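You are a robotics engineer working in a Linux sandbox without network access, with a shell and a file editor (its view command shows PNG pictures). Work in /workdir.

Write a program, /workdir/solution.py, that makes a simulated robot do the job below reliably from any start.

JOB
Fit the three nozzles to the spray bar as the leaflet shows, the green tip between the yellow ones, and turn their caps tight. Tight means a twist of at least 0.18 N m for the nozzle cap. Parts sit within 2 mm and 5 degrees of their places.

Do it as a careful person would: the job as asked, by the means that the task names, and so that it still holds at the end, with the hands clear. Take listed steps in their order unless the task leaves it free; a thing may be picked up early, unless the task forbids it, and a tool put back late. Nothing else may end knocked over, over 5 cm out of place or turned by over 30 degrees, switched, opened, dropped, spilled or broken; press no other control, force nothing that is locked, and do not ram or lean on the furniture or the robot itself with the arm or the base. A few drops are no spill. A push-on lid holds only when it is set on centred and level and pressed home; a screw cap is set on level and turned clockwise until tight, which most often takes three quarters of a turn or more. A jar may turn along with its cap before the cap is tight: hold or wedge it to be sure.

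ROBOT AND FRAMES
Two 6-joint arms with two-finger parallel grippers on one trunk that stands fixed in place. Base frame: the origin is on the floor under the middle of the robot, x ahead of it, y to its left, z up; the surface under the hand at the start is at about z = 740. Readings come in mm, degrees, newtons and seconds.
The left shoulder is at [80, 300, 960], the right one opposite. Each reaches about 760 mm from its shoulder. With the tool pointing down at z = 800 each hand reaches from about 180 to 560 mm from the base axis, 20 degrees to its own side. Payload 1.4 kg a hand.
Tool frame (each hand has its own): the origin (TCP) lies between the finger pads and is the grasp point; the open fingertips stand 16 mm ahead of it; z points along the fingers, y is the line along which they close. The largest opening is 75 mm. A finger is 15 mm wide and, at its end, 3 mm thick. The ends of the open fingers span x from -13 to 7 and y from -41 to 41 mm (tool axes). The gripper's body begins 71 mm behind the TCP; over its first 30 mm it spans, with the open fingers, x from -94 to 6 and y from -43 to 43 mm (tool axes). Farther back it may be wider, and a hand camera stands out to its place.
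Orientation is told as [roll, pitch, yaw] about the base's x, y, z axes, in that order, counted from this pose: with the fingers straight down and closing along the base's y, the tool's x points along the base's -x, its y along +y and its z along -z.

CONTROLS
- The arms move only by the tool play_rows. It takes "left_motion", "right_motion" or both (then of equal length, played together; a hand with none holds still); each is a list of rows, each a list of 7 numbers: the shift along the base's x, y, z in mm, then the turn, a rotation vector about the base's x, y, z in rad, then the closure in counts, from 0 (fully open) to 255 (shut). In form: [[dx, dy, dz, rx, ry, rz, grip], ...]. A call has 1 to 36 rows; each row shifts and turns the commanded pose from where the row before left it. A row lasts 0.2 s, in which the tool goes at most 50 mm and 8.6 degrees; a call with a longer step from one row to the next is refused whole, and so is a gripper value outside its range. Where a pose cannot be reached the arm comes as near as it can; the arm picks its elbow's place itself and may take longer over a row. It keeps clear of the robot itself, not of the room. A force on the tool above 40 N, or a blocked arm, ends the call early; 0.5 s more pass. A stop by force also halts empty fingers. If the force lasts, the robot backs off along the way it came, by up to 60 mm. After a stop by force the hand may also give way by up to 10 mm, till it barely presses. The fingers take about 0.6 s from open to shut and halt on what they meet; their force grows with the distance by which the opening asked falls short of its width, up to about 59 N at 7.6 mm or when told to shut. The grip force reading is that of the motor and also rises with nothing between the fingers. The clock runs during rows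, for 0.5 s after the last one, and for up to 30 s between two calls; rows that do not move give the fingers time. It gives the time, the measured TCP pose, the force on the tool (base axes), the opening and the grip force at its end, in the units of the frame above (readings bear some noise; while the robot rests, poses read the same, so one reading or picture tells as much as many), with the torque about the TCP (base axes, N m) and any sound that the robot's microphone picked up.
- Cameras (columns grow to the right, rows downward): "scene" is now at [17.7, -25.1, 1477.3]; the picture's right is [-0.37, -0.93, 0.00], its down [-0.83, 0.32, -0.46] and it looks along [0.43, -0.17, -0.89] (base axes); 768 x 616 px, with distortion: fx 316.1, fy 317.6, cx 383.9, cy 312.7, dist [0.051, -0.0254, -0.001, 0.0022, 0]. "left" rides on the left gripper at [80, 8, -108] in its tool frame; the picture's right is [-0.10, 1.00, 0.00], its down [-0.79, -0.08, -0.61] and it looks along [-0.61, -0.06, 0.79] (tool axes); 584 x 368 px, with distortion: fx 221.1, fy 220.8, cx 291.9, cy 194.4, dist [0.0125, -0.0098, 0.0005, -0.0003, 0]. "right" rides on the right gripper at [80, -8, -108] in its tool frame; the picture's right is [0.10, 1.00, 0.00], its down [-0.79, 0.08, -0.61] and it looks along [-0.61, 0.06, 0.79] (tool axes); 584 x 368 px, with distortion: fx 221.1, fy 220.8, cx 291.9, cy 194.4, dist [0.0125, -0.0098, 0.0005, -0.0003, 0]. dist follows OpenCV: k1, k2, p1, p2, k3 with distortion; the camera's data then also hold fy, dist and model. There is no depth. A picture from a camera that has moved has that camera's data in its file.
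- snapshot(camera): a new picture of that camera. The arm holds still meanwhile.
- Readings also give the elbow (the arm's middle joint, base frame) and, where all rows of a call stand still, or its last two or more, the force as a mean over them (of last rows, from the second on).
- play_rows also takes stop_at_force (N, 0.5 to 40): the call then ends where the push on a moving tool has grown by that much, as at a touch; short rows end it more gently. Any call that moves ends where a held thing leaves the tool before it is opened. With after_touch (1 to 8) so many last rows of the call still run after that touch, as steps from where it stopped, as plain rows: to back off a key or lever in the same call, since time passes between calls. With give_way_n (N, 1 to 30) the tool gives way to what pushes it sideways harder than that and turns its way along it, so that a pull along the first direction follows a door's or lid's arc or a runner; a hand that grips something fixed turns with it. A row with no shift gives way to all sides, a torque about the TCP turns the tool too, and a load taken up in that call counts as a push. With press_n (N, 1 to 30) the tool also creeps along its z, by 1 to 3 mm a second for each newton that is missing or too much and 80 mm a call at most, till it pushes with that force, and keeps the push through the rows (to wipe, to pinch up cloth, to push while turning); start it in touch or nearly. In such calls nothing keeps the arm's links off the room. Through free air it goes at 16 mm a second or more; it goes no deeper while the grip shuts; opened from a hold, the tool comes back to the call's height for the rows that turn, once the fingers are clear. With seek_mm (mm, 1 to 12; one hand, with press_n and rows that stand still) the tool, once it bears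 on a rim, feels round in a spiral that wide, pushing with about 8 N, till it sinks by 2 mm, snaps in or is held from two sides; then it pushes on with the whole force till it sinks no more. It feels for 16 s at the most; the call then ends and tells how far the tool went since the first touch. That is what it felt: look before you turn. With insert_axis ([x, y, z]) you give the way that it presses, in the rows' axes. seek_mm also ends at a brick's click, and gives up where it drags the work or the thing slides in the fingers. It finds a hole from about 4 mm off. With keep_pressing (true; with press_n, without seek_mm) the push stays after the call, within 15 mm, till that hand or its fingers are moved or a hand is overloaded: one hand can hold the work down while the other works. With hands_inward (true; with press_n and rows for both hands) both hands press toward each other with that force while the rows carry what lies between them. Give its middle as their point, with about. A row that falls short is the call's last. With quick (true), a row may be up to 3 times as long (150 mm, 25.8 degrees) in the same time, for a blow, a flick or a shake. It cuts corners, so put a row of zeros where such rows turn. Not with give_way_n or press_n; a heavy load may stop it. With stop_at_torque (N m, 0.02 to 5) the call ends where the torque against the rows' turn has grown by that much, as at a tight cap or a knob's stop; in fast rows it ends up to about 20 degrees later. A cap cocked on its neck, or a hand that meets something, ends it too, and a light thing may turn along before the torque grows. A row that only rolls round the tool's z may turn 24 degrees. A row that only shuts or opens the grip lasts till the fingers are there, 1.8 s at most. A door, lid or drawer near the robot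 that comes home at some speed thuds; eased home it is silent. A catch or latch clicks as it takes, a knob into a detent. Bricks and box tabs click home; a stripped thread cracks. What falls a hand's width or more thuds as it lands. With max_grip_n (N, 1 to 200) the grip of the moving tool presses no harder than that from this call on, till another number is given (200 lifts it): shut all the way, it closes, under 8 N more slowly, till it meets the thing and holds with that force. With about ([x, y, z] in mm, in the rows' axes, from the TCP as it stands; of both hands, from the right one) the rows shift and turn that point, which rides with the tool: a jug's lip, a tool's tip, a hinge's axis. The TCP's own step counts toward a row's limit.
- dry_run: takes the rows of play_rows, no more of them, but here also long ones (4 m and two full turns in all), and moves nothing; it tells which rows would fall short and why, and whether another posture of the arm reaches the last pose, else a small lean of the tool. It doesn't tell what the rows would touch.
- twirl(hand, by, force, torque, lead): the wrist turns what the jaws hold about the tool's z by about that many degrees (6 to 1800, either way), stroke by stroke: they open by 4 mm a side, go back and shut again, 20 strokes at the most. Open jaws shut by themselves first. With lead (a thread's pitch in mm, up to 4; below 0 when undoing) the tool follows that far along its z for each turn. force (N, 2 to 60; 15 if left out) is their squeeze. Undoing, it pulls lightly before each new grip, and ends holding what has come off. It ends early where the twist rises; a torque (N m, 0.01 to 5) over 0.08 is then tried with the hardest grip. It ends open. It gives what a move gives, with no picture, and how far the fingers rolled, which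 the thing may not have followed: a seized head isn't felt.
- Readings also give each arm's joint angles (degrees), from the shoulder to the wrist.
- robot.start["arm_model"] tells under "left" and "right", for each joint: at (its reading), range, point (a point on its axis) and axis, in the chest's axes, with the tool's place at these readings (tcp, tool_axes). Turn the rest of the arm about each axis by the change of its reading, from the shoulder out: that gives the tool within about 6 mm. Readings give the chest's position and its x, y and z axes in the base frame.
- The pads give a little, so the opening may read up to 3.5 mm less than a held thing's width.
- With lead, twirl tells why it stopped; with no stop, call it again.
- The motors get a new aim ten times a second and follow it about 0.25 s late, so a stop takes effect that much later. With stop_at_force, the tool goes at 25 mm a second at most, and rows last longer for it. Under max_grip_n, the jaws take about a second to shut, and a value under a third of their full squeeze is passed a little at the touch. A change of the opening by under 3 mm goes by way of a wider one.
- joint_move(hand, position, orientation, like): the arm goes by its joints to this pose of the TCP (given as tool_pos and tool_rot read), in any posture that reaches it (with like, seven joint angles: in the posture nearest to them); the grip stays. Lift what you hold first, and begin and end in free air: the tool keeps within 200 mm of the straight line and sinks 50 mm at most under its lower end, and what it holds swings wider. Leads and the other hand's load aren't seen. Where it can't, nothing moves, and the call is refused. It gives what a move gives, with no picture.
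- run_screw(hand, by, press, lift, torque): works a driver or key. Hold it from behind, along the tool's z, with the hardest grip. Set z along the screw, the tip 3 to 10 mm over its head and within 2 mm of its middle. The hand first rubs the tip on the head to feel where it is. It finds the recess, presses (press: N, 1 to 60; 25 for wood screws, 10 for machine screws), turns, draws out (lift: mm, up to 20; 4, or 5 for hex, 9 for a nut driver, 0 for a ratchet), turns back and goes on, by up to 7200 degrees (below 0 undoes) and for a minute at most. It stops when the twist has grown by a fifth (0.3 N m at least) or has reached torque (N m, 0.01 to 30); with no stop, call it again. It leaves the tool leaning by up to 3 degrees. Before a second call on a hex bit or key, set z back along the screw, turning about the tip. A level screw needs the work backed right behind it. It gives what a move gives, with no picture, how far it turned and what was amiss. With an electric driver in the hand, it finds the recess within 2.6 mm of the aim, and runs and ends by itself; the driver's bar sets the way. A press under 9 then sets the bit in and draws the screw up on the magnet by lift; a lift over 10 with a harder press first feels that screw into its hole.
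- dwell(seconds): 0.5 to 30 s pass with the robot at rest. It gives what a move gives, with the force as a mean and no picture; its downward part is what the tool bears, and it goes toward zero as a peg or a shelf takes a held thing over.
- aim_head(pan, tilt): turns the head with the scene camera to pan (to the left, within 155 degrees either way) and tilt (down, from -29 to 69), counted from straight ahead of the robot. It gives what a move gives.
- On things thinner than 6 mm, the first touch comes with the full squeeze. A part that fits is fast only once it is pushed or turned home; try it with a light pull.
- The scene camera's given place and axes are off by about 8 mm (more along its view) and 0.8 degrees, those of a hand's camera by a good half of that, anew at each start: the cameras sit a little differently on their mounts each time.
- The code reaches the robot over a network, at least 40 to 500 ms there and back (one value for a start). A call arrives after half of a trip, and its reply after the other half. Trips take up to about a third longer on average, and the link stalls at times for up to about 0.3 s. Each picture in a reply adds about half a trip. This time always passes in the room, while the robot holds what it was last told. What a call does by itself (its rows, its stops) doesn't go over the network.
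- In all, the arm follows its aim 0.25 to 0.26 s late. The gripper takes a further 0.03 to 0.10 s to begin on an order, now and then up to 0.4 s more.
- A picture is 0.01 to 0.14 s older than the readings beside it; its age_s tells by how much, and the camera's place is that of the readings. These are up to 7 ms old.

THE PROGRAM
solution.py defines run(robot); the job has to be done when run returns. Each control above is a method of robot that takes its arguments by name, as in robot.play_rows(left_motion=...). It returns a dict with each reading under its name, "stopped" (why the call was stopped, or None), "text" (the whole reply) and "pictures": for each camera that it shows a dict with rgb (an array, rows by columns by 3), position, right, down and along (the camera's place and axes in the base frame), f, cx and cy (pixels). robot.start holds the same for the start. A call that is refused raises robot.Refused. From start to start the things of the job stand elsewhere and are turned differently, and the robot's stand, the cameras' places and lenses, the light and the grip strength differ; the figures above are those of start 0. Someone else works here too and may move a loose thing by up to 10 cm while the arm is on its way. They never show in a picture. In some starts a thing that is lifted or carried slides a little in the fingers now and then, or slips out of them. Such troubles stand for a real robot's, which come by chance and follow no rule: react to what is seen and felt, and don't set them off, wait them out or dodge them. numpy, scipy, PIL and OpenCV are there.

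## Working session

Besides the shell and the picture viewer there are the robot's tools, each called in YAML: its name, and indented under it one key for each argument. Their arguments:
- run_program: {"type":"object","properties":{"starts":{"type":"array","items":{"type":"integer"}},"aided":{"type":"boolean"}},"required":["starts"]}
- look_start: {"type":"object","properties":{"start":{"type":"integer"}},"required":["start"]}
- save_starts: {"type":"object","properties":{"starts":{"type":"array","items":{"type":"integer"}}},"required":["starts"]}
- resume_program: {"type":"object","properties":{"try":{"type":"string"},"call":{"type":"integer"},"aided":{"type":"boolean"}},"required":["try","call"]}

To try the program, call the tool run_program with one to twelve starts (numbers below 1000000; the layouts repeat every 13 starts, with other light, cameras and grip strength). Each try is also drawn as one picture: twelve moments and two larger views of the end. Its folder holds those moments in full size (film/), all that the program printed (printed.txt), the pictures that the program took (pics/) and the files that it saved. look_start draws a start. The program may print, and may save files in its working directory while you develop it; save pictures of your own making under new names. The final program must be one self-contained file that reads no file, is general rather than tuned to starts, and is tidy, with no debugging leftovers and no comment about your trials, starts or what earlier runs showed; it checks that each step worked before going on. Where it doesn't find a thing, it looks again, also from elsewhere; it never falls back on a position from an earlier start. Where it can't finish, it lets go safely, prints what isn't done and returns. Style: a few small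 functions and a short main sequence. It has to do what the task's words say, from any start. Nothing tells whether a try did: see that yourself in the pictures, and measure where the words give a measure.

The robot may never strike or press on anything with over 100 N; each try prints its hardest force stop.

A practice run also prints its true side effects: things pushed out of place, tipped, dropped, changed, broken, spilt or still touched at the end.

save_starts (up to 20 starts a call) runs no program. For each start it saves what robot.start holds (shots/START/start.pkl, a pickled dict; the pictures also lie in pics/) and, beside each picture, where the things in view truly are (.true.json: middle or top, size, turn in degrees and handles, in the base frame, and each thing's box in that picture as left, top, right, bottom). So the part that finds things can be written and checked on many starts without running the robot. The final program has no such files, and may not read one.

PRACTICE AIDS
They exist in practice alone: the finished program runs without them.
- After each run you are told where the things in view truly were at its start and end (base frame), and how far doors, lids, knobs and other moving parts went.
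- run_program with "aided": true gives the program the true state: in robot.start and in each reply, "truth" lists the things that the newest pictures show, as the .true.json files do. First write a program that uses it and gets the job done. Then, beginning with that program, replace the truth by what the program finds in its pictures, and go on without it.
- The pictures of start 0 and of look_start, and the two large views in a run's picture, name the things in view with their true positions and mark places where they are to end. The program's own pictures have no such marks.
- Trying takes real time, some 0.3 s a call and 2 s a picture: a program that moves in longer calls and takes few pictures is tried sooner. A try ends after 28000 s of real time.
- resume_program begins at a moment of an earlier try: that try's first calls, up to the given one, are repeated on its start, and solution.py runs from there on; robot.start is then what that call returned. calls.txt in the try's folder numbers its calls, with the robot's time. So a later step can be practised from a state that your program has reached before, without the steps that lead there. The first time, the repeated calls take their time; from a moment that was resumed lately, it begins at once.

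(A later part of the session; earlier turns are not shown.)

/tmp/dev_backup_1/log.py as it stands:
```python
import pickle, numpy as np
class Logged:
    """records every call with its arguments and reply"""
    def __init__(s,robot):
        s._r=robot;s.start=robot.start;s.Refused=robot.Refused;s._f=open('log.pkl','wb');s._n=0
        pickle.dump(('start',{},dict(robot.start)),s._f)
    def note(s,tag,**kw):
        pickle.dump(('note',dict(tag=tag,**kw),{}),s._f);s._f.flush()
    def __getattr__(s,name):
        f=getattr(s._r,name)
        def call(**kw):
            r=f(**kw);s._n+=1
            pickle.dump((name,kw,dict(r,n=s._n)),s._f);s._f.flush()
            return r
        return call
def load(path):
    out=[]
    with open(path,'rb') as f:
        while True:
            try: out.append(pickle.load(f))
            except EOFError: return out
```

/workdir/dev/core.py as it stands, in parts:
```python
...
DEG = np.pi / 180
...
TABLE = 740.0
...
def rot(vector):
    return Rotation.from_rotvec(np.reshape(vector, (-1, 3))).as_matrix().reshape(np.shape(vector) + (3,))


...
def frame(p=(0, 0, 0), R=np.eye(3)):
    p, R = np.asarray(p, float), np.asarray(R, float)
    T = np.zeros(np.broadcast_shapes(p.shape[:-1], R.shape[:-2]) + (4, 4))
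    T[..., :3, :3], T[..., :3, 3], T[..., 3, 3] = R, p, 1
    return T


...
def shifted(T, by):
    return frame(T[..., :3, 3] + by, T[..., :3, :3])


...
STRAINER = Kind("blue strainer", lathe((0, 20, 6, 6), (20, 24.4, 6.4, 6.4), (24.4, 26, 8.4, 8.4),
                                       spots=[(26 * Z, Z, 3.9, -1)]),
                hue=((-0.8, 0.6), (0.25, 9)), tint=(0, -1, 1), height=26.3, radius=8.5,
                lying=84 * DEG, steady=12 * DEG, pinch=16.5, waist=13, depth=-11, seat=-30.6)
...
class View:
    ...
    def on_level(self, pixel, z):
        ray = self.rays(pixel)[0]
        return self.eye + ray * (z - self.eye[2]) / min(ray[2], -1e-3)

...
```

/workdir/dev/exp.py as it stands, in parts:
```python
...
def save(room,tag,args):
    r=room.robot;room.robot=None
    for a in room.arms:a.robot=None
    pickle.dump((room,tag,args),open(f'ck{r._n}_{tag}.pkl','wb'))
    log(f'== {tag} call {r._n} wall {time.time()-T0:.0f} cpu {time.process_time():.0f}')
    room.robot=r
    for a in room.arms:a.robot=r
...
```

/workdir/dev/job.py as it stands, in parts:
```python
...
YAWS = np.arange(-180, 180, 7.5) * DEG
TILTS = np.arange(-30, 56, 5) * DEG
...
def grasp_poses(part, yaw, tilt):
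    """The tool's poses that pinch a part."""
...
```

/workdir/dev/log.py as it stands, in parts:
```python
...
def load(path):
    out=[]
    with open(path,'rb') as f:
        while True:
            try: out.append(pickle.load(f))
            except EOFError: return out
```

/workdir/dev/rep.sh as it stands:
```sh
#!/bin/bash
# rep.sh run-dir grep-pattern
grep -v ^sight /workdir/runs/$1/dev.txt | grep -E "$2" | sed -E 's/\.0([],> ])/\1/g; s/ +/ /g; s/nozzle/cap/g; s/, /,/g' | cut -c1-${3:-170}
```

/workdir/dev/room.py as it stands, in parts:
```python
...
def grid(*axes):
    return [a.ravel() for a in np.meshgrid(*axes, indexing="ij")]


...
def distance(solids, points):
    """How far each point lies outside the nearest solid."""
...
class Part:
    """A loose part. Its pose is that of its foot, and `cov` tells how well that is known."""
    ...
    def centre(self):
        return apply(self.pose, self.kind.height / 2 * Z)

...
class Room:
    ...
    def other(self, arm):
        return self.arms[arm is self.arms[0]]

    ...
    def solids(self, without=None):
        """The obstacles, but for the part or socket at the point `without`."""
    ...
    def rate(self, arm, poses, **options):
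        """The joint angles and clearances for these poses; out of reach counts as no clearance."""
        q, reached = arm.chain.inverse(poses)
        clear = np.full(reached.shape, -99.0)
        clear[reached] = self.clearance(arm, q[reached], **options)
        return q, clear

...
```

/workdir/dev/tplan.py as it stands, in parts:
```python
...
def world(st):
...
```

```bash
cd /workdir; bash dev/rep.sh 017_start14 'miss|down|seated|TROUBLE|width|plan|stands' 170 | head -130
```

```text
plan blue strainer [687.9 305.02 751.19] -> 0 1.18 left 0 40 True
 width 15.6 [ 5.83 -0.87 14.12] <blue s [689,302,754] t1 y129>
 miss [-0.71 -0.52 0.12] <blue s [541,8,846] t4 y99>
 miss [0.39 0.03 0.18] <blue s [541,10,843] t4 y97>
 down [ 0.56 -0.48 5.25] <blue s [541,9,827] t4 y97>
 seated [0 0] <blue s [540,10,806] t0 y94>
plan blue strainer [376. 144.15 753.01] -> 1 1.18 right 52.5 40 True
 width 15.8 [ 8.39 -1.67 16.08] <blue s [378,145,753] t0 y99>
 miss [-0.97 -0.1 -0.36] <blue s [541,-102,844] t3 y69>
 miss [-0.48 -0.77 0.84] <blue s [540,-101,844] t3 y69>
 miss [ 0.21 -0.17 -1.66] <blue s [541,-101,842] t3 y69>
 down [0.27 0.61 2.16] <blue s [541,-100,824] t3 y69>
 seated [0 0] <blue s [540,-100,806] t0 y69>
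plan blue strainer [358.42 -9.37 754.8 ] -> 2 1.2 right 45 40 True
 width 15.8 [ 6.26 -0.03 16.5 ] <blue s [358,-10,754] t1 y-106>
 miss [-1.5 -0.17 -2.54] <blue s [539,-211,840] t2 y-143>
 miss [-0.28 0.13 0.33] <blue s [539,-210,844] t2 y-143>
 down [ 0.57 -0.28 2.36] <blue s [541,-211,824] t1 y-143>
 seated [0 0] <blue s [540,-210,806] t0 y-152>
plan yellow tip [456.88 157.34 747.32] -> 0 15.32 left -3.05 25 False
 width 18.3 [-0.32 3.08 7.78] <yellow [462,153,748] t90 y177>
 set down 10.1 [335. 50. 751.] -5 5 [ 0.18 -0. 3.66]
 stands <yellow [336,53,748] t102 y72>
plan yellow tip [490.15 137.59 748.46] -> 0 1.19 left -22.5 40 True
 width 11.2 [ 5.77 0.37 10.87] <yellow [493,135,750] t0 y-103>
 miss [-0.04 0.12 -0.58] <blue s [540,10,806] t0 y94> <yellow [538,8,840] t1 y-110>
 miss [ 0.32 -0.37 -0.12] <blue s [540,10,806] t0 y94> <yellow [540,9,840] t1 y-110>
 down [ 0.13 -0.02 3.16] <blue s [540,10,806] t0 y93> <yellow [541,10,829] t1 y-110>
 seated [0.46 0.82] <blue s [540,10,806] t0 y93> <yellow [541,10,829] t0 y-110>
plan green tip [454.05 307.12 756.62] -> 1 1.32 left 0 45 True
 width 11 [ 5.6 -0.78 12.18] <green [458,306,758] t1 y-93>
 miss [-0.23 -0.26 0.33] <blue s [540,-100,806] t0 y69> <green [537,-101,841] t1 y-130>
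 miss [ 0.27 0.03 -1.42] <blue s [540,-100,806] t0 y69> <green [541,-100,839] t1 y-130>
 down [ 0.54 -0.04 6.66] <blue s [540,-100,806] t0 y69> <green [541,-100,833] t1 y-130>
 miss [ 0.44 -0.13 0.98] <blue s [540,-100,806] t0 y69> <green [541,-100,843] t2 y-130>
 miss [0.15 0.55 0.11] <blue s [540,-100,806] t0 y69> <green [540,-99,840] t2 y-130>
 down [ 0.38 -0.19 3.49] <blue s [540,-100,806] t0 y69> <green [541,-100,829] t1 y-130>
 seated [0.56 0.68] <blue s [540,-100,806] t0 y69> <green [540,-100,829] t0 y-130>
plan yellow tip [332.26 52.87 747.66] -> 2 6.58 left 334.25 50 False
 width 15.4 [1.06 0.17 9.26] <yellow [337,53,748] t101 y71>
 set down 2.18 [290. 50. 751.] -30 5 [-0.76 0.86 0.65]
 stands <yellow [293,55,749] t0 y49>
plan yellow tip [288.96 54.87 751.55] -> 2 1.22 right 60 40 True
 width 11.2 [ 3.43 -0.61 10.92] <yellow [293,56,750] t1 y49>
 miss [-2.63 0.11 -3.59] <yellow [537,-212,836] t1 y-3> <blue s [540,-210,806] t0 y-152>
 miss [-0.14 0.15 0.13] <yellow [540,-210,841] t1 y-3> <blue s [540,-210,806] t0 y-152>
 down [0.63 0.05 3.65] <yellow [541,-210,829] t0 y-3> <blue s [540,-210,806] t0 y-152>
 seated [0.43 1.27] <yellow [541,-210,829] t0 y-3> <blue s [540,-210,806] t0 y-152>
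plan cap [ 457.61 -292.45 744.98] -> 0 1.21 right 0 40 True
 width 33 [ 3.9 -0.01 9.32] <cap [458,-293,748] t0 y6>
 miss [-2.48 0.2 -2.53] <yellow [541,10,829] t0 y-110> <cap [538,8,835] t1 y37>
 miss [-1.34 0.22 -0.18] <yellow [539,10,829] t0 y-110> <cap [539,10,839] t1 y37>
 miss [-0.24 -0.57 -0.88] <yellow [539,10,829] t0 y-110> <cap [540,9,838] t1 y36>
 down [-0.36 -0.19 3.63] <yellow [540,10,829] t0 y-110> <cap [540,10,827] t0 y37>
 seated [0.55 0.38] <yellow [540,10,829] t0 y-110> <cap [540,10,827] t0 y37>
plan cap [ 369.81 -333.35 745.27] -> 1 1.2 right -7.5 40 True
 width 32.8 [2.09 0.52 9.77] <cap [371,-335,748] t0 y-83>
 miss [-2.83 -0.58 -3.64] <green [541,-100,830] t3 y-130> <cap [538,-101,834] t0 y-53>
 miss [-1.97 0.81 -2.01] <green [539,-100,829] t0 y-130> <cap [537,-100,837] t1 y-53>
 miss [-0.46 -0.58 -0.11] <green [540,-100,829] t0 y-130> <cap [538,-102,839] t1 y-53>
 down [0.9 0.61 3.3 ] <green [540,-100,829] t0 y-130> <cap [540,-100,827] t0 y-53>
 seated [0.13 0.02] <green [540,-100,829] t0 y-130> <cap [540,-100,827] t0 y-53>
plan cap [ 512.3 -585.27 747.75] -> 2 1.23 right -30 40 True
 width 33 [4.09 0.58 9.58] <cap [511,-586,748] t0 y126>
 miss [-3.41 -0.05 -4.67] <yellow [541,-210,829] t0 y-3> <cap [538,-211,835] t0 y164>
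 miss [-1.57 -1.35 -2.78] <yellow [540,-210,829] t0 y-3> <cap [537,-212,836] t1 y154>
 miss [-0.86 -0.14 -0.38] <yellow [540,-210,829] t0 y-3> <cap [537,-211,838] t1 y154>
 down [1.41 0.25 3.93] <yellow [540,-210,829] t0 y-3> <cap [540,-210,827] t0 y154>
 seated [ 0.42 -0.28] <yellow [540,-210,829] t0 y-3> <cap [540,-210,827] t0 y154>
```

```bash
cd /workdir; bash dev/rep.sh 017_start14 'stroke|tight|seat fit' 170 | tail -50; sed -n 88,106p runs/017_start17/calls.txt | cut -c1-200; ls runs/017_start17/pics | sed -n 30,60p | tr '\n' ' '
```

```text
 seat fit 0.88 58 [ 0.24 -0.2 1.57] [-0.72 0.43]
tighten left 40 22.5 105 [0.32 1.57]
 stroke 32.8 104.24 [0.07,0.11,0.1] [-5.2,1,0.5] None
 stroke 33 104.47 [0,0.26,0.11] [-2.7,-0.5,0.8] None
 stroke 33 104.55 [-0.08,0.07,0.09] [-8.7,2.1,-0.2] None
 stroke 33 104.69 [-0.05,0.08,0.09] [-7.5,1.7,-0.6] None
 stroke 33 104.72 [-0.09,0.14,0.08] [-7.7,2.7,-0.3] None
 stroke 33 104.32 [-0.07,0.18,0.13] [-5.5,1.6,0.6] None
 stroke 33 104.27 [0.02,0.26,0.08] [0.4,-1.5,-0.3] None
 stroke 33 104.68 [0.02,0.15,0.14] [-8,2.4,-0.2] None
 stroke 32.8 104.62 [-0.02,0.11,0.08] [-7.7,2.1,-0.8] None
 stroke 33 104.16 [-0.11,0.16,0.11] [-9.2,2.2,0.2] None
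 stroke 33 43.52 [0.09,-0.05,-0.12] [-0.8,1.6,-2.2] stopped in row 9 (left hand): the torque grew by the amount asked; the commanded pose is now the measured one
 stroke 33 11.38 [0.11,-0.05,-0.05] [0.4,0.9,-1.2] stopped in row 3 (left hand): the torque grew by the amount asked; the commanded pose is now the measured one
 seat fit 0.89 59 [ 0.11 0.01 -1.18] [-1.07 -0.3 ]
 tight 2 [ 0.11 -1.18] <yellow [540,10,829] t0 y-111> <cap [540,10,827] t0 y37> <cap [540,10,821] t0 y25>
== tighten call 572 wall 1242 cpu 120
 seat fit 0.83 55 [ 0.22 -0.09 1.83] [-1.07 -0.32]
tighten right 40 75 105 [0.24 1.83]
 stroke 33 104.29 [-0.2,0.07,0.1] [-3.5,-3.6,0.5] None
 stroke 33.2 104.16 [-0.12,0.11,0.11] [-4.6,-3.8,-0.2] None
 stroke 33.4 104.16 [-0.18,0.14,0.12] [-4.7,-3.7,1.2] None
 stroke 33 103.96 [-0.22,0.14,0.09] [-4.3,-3.3,0.2] None
 stroke 33.2 103.93 [-0.2,0.12,0.1] [-3.3,-3.8,0.6] None
 stroke 33.2 104.36 [-0.13,0.02,0.15] [-5.2,-3.5,0] None
 stroke 33 104.06 [-0.24,0.21,0.17] [-3.3,-3.5,-0.1] None
 stroke 33.4 103.89 [-0.18,0.15,0.11] [-4.5,-3.3,0.6] None
 stroke 33 104.09 [-0.27,0.06,0.1] [-3.8,-2.3,-0.6] None
 stroke 33 103.96 [-0.21,0.16,0.11] [-2.9,-3,0.8] None
 stroke 33.4 65.06 [0.15,0.05,-0.16] [3,1.4,0] stopped in row 13 (right hand): the torque grew by the amount asked; the commanded pose is now the measured one
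 stroke 32.8 1.34 [0.14,0.18,-0.2] [-5.3,-0.3,-1.4] stopped in row 3 (right hand): the torque grew by the amount asked; the commanded pose is now the measured one
 seat fit 0.82 54 [ 0.67 -0.34 -1.42] [0.68 0.05]
 tight 2 [ 0.75 -1.42] <green [540,-100,829] t0 y-131> <cap [540,-100,827] t0 y-53> <cap [540,-100,821] t0 y-68>
== tighten call 628 wall 1391 cpu 122
 seat fit 0.91 60 [0.13 0.14 1.93] [-1.01 -0.15]
tighten right 40 60 105 [0.19 1.93]
 stroke 33 103.16 [-0.16,0.1,0.02] [-3.3,-2.4,-0.1] None
 stroke 32.8 103.23 [-0.2,0.09,0.12] [-6,-2.6,0.3] None
 stroke 33 102.99 [-0.09,0.1,0.12] [-4.9,-2.1,-0.5] None
 stroke 33 103 [-0.16,0.13,0.11] [-4,-3,0.7] None
 stroke 33 102.87 [-0.11,-0.03,0.07] [-7.1,-3.3,1.6] None
 stroke 33 102.9 [-0.12,-0.03,0.09] [-6.6,-3,1.7] None
 stroke 33 102.71 [-0.23,0.22,0.1] [0.3,-0.5,0.4] None
 stroke 33 102.51 [-0.2,0.25,0.1] [-3.5,-2.6,-0.5] None
 stroke 33 102.54 [-0.16,0.18,0.08] [-0.1,-0.4,0.2] None
 stroke 33 102.51 [0.08,-0.2,0.09] [-8.4,-3,2.1] None
 stroke 33.2 52.47 [0.1,-0.09,-0.12] [-3.2,0.1,0.4] stopped in row 10 (right hand): the torque grew by the amount asked; the commanded pose is now the measured one
 stroke 32.8 2.55 [0.08,0.04,-0.12] [-3.9,-0.1,-1.8] stopped in row 3 (right hand): the torque grew by the amount asked; the commanded pose is now the measured one
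 seat fit 0.8 53 [ 0.48 -0.1 -1.52] [ 1.09 -0.47]
 tight 2 [ 0.49 -1.52] <yellow [540,-210,829] t0 y-3> <cap [540,-210,827] t0 y154> <cap [540,-210,821] t0 y139>
88 135.3 s play_rows
89 137.2 s play_rows
90 137.3 s snapshot
91 137.7 s snapshot
92 142.4 s play_rows
93 146.3 s play_rows
94 147.5 s aim_head
95 147.6 s snapshot
96 151.5 s play_rows
97 156.2 s play_rows
98 156.3 s snapshot
99 158.9 s play_rows
100 159.0 s snapshot
101 166.6 s play_rows
102 168.0 s play_rows
103 168.1 s snapshot
104 169.0 s play_rows
105 170.2 s play_rows
106 171.1 s play_rows
036_right.png 038_right.json 038_right.png 041_right.json 041_right.png 043_right.json 043_right.png 046_right.json 046_right.png 048_right.json 048_right.png 051_right.json 051_right.png 053_right.json 053_right.png 056_right.json 056_right.png 058_right.json 058_right.png 062_scene.json 062_scene.png 066_left.json 066_left.png 068_left.json 068_left.png 072_left.json 072_left.png 076_left.json 076_left.png 079_left.json 079_left.png 
```

```bash
cd /workdir/dev; cat log.py; python3 -c "
from log import load
L=load('../runs/017_start17/log.pkl')
for i,(n,k,r) in enumerate(L):
    if isinstance(r,dict) and r.get('truth') is not None and n=='snapshot':
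        s=[(t['centre'],t['tilt']) for t in r['truth'] if 'strainer' in t['name']]
        if 85<i<135:print(i,n,k.get('camera'),s)
"
```

```text
import time,pickle, numpy as np
class Logged:
    """records every call with its arguments and reply"""
    def __init__(s,robot):
        s._r=robot;s.start=robot.start;s.Refused=robot.Refused;s._f=open('log.pkl','wb');s._n=0;s._two=[]
        pickle.dump(('start',{},dict(robot.start)),s._f)
    def note(s,tag,**kw):
        pickle.dump(('note',dict(tag=tag,**kw),{}),s._f);s._f.flush()
    def __getattr__(s,name):
        f=getattr(s._r,name)
        def call(**kw):
            r=f(**kw);s._n+=1;r['wall']=time.time()
            if name=='snapshot':s._two=(s._two+[r.get('truth') or []])[-2:];s._truth=list({str(t['centre']):t for T in s._two for t in T}.values())
            pickle.dump((name,kw,dict(r,n=s._n)),s._f);s._f.flush()
            return r
        return call
def load(path):
    out=[]
    with open(path,'rb') as f:
        while True:
            try: out.append(pickle.load(f))
            except EOFError: return out
88 snapshot left [([627.0, 8.0, 753.0], 0), ([541.0, 9.0, 825.0], 2), ([580.0, -37.0, 753.0], 0)]
92 snapshot left [([627.0, 8.0, 753.0], 0), ([540.0, 10.0, 806.0], 0), ([580.0, -37.0, 753.0], 0)]
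93 snapshot right [([627.0, 8.0, 753.0], 0), ([540.0, 10.0, 806.0], 0), ([580.0, -37.0, 753.0], 0)]
97 snapshot scene [([627.0, 8.0, 753.0], 0), ([540.0, 10.0, 806.0], 0), ([580.0, -37.0, 753.0], 0)]
100 snapshot left [([627.0, 8.0, 753.0], 0), ([540.0, 10.0, 806.0], 0), ([580.0, -37.0, 753.0], 0)]
102 snapshot left [([627.0, 8.0, 753.0], 0), ([540.0, 10.0, 806.0], 0), ([580.0, -37.0, 753.0], 0)]
105 snapshot left [([591.0, -78.0, 748.0], 79), ([540.0, 10.0, 806.0], 0), ([580.0, -37.0, 753.0], 0)]
112 snapshot scene [([590.0, -79.0, 747.0], 84), ([540.0, 10.0, 806.0], 0), ([580.0, -37.0, 753.0], 0)]
115 snapshot right [([590.0, -79.0, 747.0], 84), ([540.0, 10.0, 806.0], 0), ([580.0, -37.0, 753.0], 0)]
117 snapshot right [([590.0, -79.0, 747.0], 84), ([540.0, 10.0, 806.0], 0), ([580.0, -37.0, 753.0], 0)]
120 snapshot right [([590.0, -79.0, 747.0], 84), ([540.0, 10.0, 806.0], 0), ([580.0, -37.0, 753.0], 0)]
123 snapshot right [([590.0, -79.0, 747.0], 84), ([540.0, 10.0, 806.0], 0), ([580.0, -37.0, 753.0], 0)]
126 snapshot right [([590.0, -79.0, 747.0], 84), ([540.0, 10.0, 806.0], 0), ([580.0, -37.0, 753.0], 0)]
129 snapshot right [([590.0, -79.0, 747.0], 84), ([540.0, 10.0, 806.0], 0), ([580.0, -37.0, 753.0], 0)]
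131 snapshot right [([590.0, -79.0, 747.0], 84), ([540.0, 10.0, 806.0], 0), ([580.0, -35.0, 754.0], 2)]
```

```bash
cd /workdir/dev; python3 -c "
from log import load
import numpy as np
L=load('../runs/017_start17/log.pkl')
for i,(n,k,r) in enumerate(L):
    if 100<=i<=110 and n!='note':
        s=[(t['centre'],t['tilt']) for t in r.get('truth') or [] if 'strainer' in t['name']]
        print(i,r['n'],n,len(k.get('left_motion',[])),r.get('time_s'),r.get('left_tool_pos'),r.get('left_tool_rot'),r.get('left_width'),r.get('left_contact_force'),r.get('stopped'),s[:1],[l for l in r['text'].split('\n') if 'sound' in l or 'heard' in l])
"; ls ../runs/017_start17/pics | grep -E '^(09|10|11)' | grep png| tr '\n' ' '; cat mont.py
```

```text
100 98 snapshot 0 None None None None None None [([627.0, 8.0, 753.0], 0)] []
101 99 play_rows 9 158.9 [623.0, 8.4, 827.2] [-3.9, -42.1, -8.8] 74.9 [6.5, -3.0, 0.6] None [([627.0, 8.0, 753.0], 0)] []
102 100 snapshot 0 None None None None None None [([627.0, 8.0, 753.0], 0)] []
103 101 play_rows 2 166.6 [623.1, 9.3, 827.0] [-3.7, -42.1, -8.5] 34.6 [1.7, -1.2, 0.3] None [([627.0, 8.0, 753.0], 0)] []
104 102 play_rows 3 168.0 [622.7, 8.7, 812.9] [-4.1, -42.6, -10.6] 34.6 [-4.2, 2.0, -0.6] None [([596.0, -66.0, 750.0], 70)] []
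105 103 snapshot 0 None None None None None None [([591.0, -78.0, 748.0], 79)] []
106 104 play_rows 1 169.0 [622.9, 8.8, 813.2] [-4.1, -42.6, -10.5] 34.6 [0.2, -0.1, -0.3] None [([590.0, -79.0, 747.0], 84)] []
107 105 play_rows 2 170.2 [623.0, 9.0, 811.4] [-4.1, -42.7, -10.5] 54.6 [0.7, -0.4, -0.2] None [([590.0, -79.0, 747.0], 84)] []
108 106 play_rows 0 171.1 [623.1, 9.0, 811.4] [-4.1, -42.7, -10.5] 54.6 [0.7, -0.3, 0.2] None [([590.0, -79.0, 747.0], 84)] []
109 107 play_rows 0 172.3 [623.1, 9.1, 811.4] [-4.1, -42.7, -10.5] 54.6 [-0.5, -0.9, -0.3] None [([590.0, -79.0, 747.0], 84)] []
110 108 play_rows 21 177.1 [245.9, 475.7, 993.2] [-2.4, 1.0, 43.9] 54.6 [-1.1, -0.5, 0.3] None [([590.0, -79.0, 747.0], 84)] []
093_left.png 094_left.png 095_right.png 098_left.png 102_left.png 105_left.png 110_left.png 111_right.png 116_scene.png import sys,glob
from PIL import Image, ImageDraw
def mont(files,out,cols=3,scale=1.0,crop=None):
    ims=[Image.open(f).convert('RGB') for f in files]
    if crop: ims=[i.crop(crop) for i in ims]
    ims=[i.resize((int(i.width*scale),int(i.height*scale)),Image.BICUBIC) for i in ims]
    w=max(i.width for i in ims);h=max(i.height for i in ims)
    W=Image.new('RGB',(w*cols,h*((len(ims)+cols-1)//cols)))
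    for k,(i,f) in enumerate(zip(ims,files)):
        ImageDraw.Draw(i).text((3,3),f.split('/')[-1],fill=(255,255,0))
        W.paste(i,((k%cols)*w,(k//cols)*h))
    W.save(out)
if __name__=='__main__':
    cols=int(sys.argv[1]);scale=float(sys.argv[2]);crop=None if sys.argv[3]=='-' else tuple(map(int,sys.argv[3].split(',')))
    mont(sys.argv[4:],'/workdir/z.png',cols,scale,crop)
```

```bash
cd /workdir; python3 dev/mont.py 2 1 - runs/017_start17/pics/10[25]_left.png runs/017_start17/pics/110_left.png runs/017_start17/pics/111_right.png; ls runs/017_start17/pics | grep png | sed -n 38,52p | tr '\n' ' '
```

```text
102_left.png 105_left.png 110_left.png 111_right.png 116_scene.png 120_left.png 122_left.png 126_left.png 134_scene.png 137_right.png 140_right.png 143_right.png 147_right.png 150_right.png 153_right.png 
```

View /workdir/z.png

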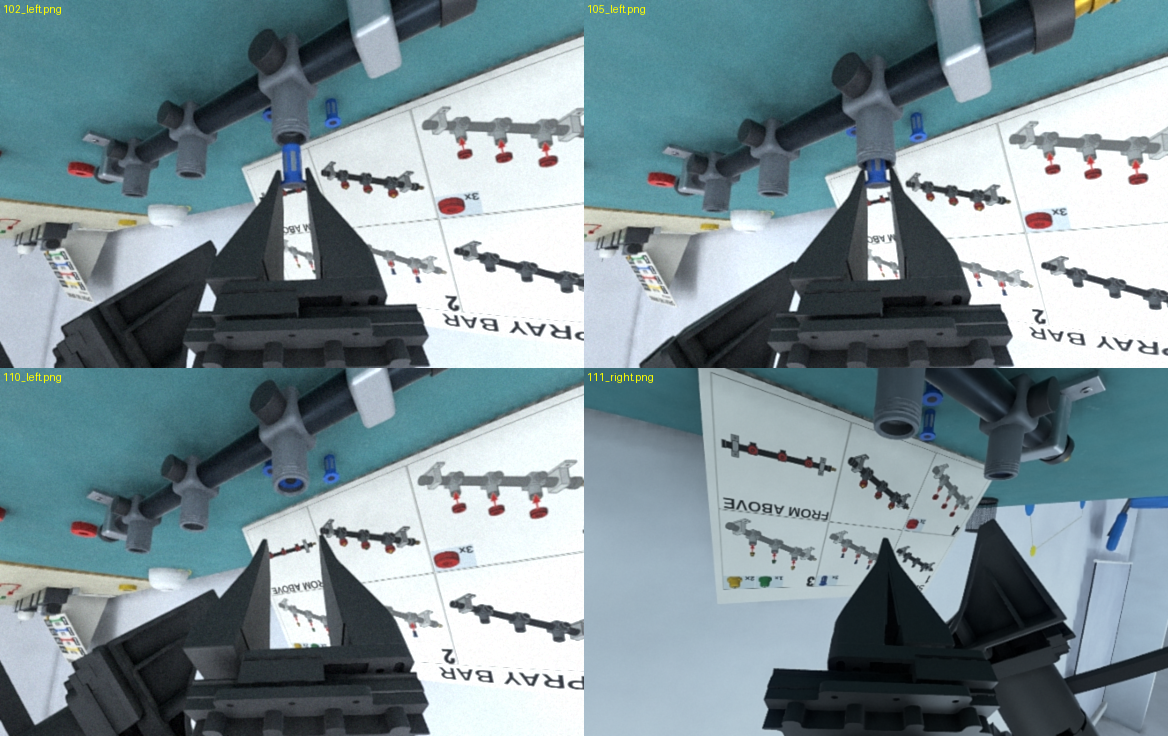

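```bash
cd /workdir; python3 dev/mont.py 2 1 - runs/017_start17/pics/12[026]_left.png runs/017_start17/pics/137_right.png
```

```text
(no output)
```

View /workdir/z.png

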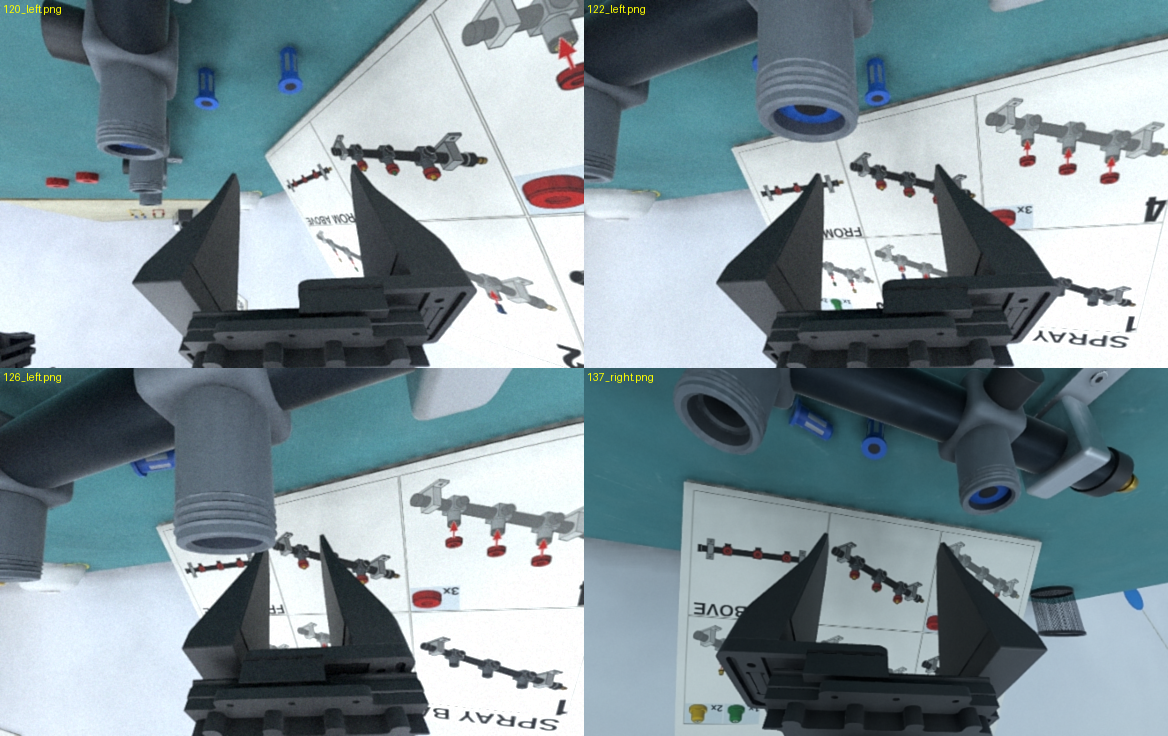

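```bash
cd /workdir/dev; nproc; cat > tmap.py <<'E'
from tplan import *
def lean(R,yaw,l):
    return rot(l[...,None]*np.stack([np.cos(yaw),np.sin(yaw),0*yaw],-1))@R
st=int(sys.argv[1]);room=world(st);room.parts=[];print(room.bar[:3,3],room.leaflet[:3,3])
by=room.bar[1,3];room.holder=None
for opening in (34,0):
  print('opening',opening)
  for x in range(490,700,10):
    row=''
    for y in np.arange(260,-261,-13):
        part=Part(STRAINER,frame((x,by+y,760),rot(84*DEG*Y)));part=Part(STRAINER,shifted(part.pose,np.array([x,by+y,760])-part.centre)).on_level(TABLE)
        if distance(room.solids(),part.centre[None])[0]<6:row+='#';continue
        best=-99
        yaw,tilt=grid(YAWS[8:41],TILTS[5:])
        for arm in room.arms:
            poses=shifted(grasp_poses(part,yaw,tilt),np.array([0,25])[:,None,None]*Z)
            o=room.other(arm)
            best=max(best,room.rate(arm,poses,opening=opening)[1].min(0).max())
        row+='.' if best>4 else 'o' if best>1 else '-' if best>-3 else 'X'
    print(x,row)
E
time python3 tmap.py 17
```

```text
2
[ 540.  -100.   823.5] [683.04623999  10.82311356 740.        ]
opening 34
490 ......###.......................###......
500 .....o###-.....................-###o.....
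510 .....-###X--o-o..o--.--o..o-o--X###-.....
520 ..---X###XX--XX---XX-XX---XX--XX###X.....
530 ..-XXX###XXXXXXXXXXXXXXXXXXXXXXX###Xo....
540 ..oooo###--XX-ooo--XX--ooooXXX--###oo....
550 ..XXXX###XXXXXXXXXXXXXXXXXXXXXXX###Xo....
560 ..-XXX###XXXXXXXXXXXXXXXXXXXXXXX###X.....
570 ..o-XX###XXXXXXXXXXXXXXX------XX###X.....
580 ...ooX###XXXXXXX-X-XXX-....o-..X###-.....
590 .....o###-XXXXX-..oooo.........o###......
600 .........oo---o..........................
610 ...........ooo...........................
620 .........................................
630 .........................................
640 .........................................
650 .........................................
660 ......oooooo--...........................
670 #####XXXXXXXXX---ooo.....................
680 ##############XXXX-XX------o.............
690 ########################XXX-.............
opening 0
490 ......###.......................###......
500 ......###..oo......ooo......oo..###......
510 ......###.oXX-.....XXX.....-XXo.###......
520 .-----###--XX------XXX------XX--###--o...
530 oXXXXX###XXXXXXXXXXXXXXXXXXXXXXX###XX-...
540 oXXXXX###XXXXXXXXXXXXXXXXXXXXXXX###XX-...
550 oXXXXX###XXXXXXXXXXXXXXXXXXXXXXX###XX-...
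560 .-XXXX###XXXXXXXXXXXXXXXXXXXXXXX###X-o...
570 ...oo-###XXXXXXX-XXXXX---ooo--o-###o.....
580 ......###o----oooo--o......oo...###......
590 ......###oo---....o.............###......
600 .........................................
610 ............oo...........................
620 .........................................
630 .........................................
640 .........................................
650 .........................................
660 ............--...........................
670 #####oo.....XX...........................
680 ##############-ooo.......................
690 ########################ooo..............
real	2m10.788s
user	2m10.263s
sys	0m0.256s
```

```bash
cd /workdir; df -h . | tail -1; du -sh runs; ls runs/017_start14/pics | grep png | tail -12 | tr '\n' ' '; ls runs/017_start14/film; python3 - <<'E'
from PIL import Image
import glob
a=Image.open('runs/017_start17/pics/111_right.png').crop((125,45,265,125)).rotate(180).resize((700,400),Image.LANCZOS)
f=sorted(glob.glob('runs/017_start14/pics/*_right.png'))[-1]
b=Image.open(f).crop((220,70,360,150)).rotate(180).resize((700,400),Image.LANCZOS)
W=Image.new('RGB',(1400,400));W.paste(a,(0,0));W.paste(b,(700,0));W.save('z.png')
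E
```

```text
/dev/vda        252G  3.7G   78G   5% /
1.6G	runs
550_left.png 553_right.png 556_right.png 559_right.png 563_right.png 564_left.png 568_left.png 623_left.png 627_right.png 682_right.png 685_right.png 739_right.png 00_0s.png
01_52s.png
02_99s.png
03_162s.png
04_254s.png
05_376s.png
06_583s.png
07_692s.png
08_840s.png
09_1024s.png
10_1267s.png
11_1506s.png
```

View /workdir/z.png

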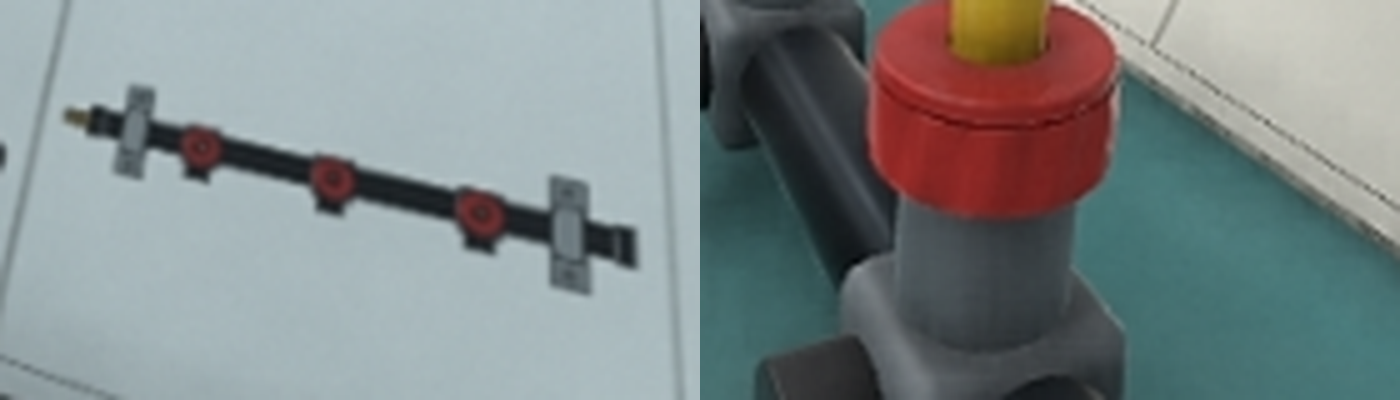

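```bash
cd /workdir; python3 - <<'E'
from PIL import Image
W=Image.new('RGB',(1200,400))
for k,f in enumerate(['623_left','682_right','739_right']):
    W.paste(Image.open(f'runs/017_start14/pics/{f}.png').crop((245,105,345,205)).rotate(180).resize((400,400),Image.LANCZOS),(400*k,0))
W.save('z.png')
E
```

```text
(no output)
```

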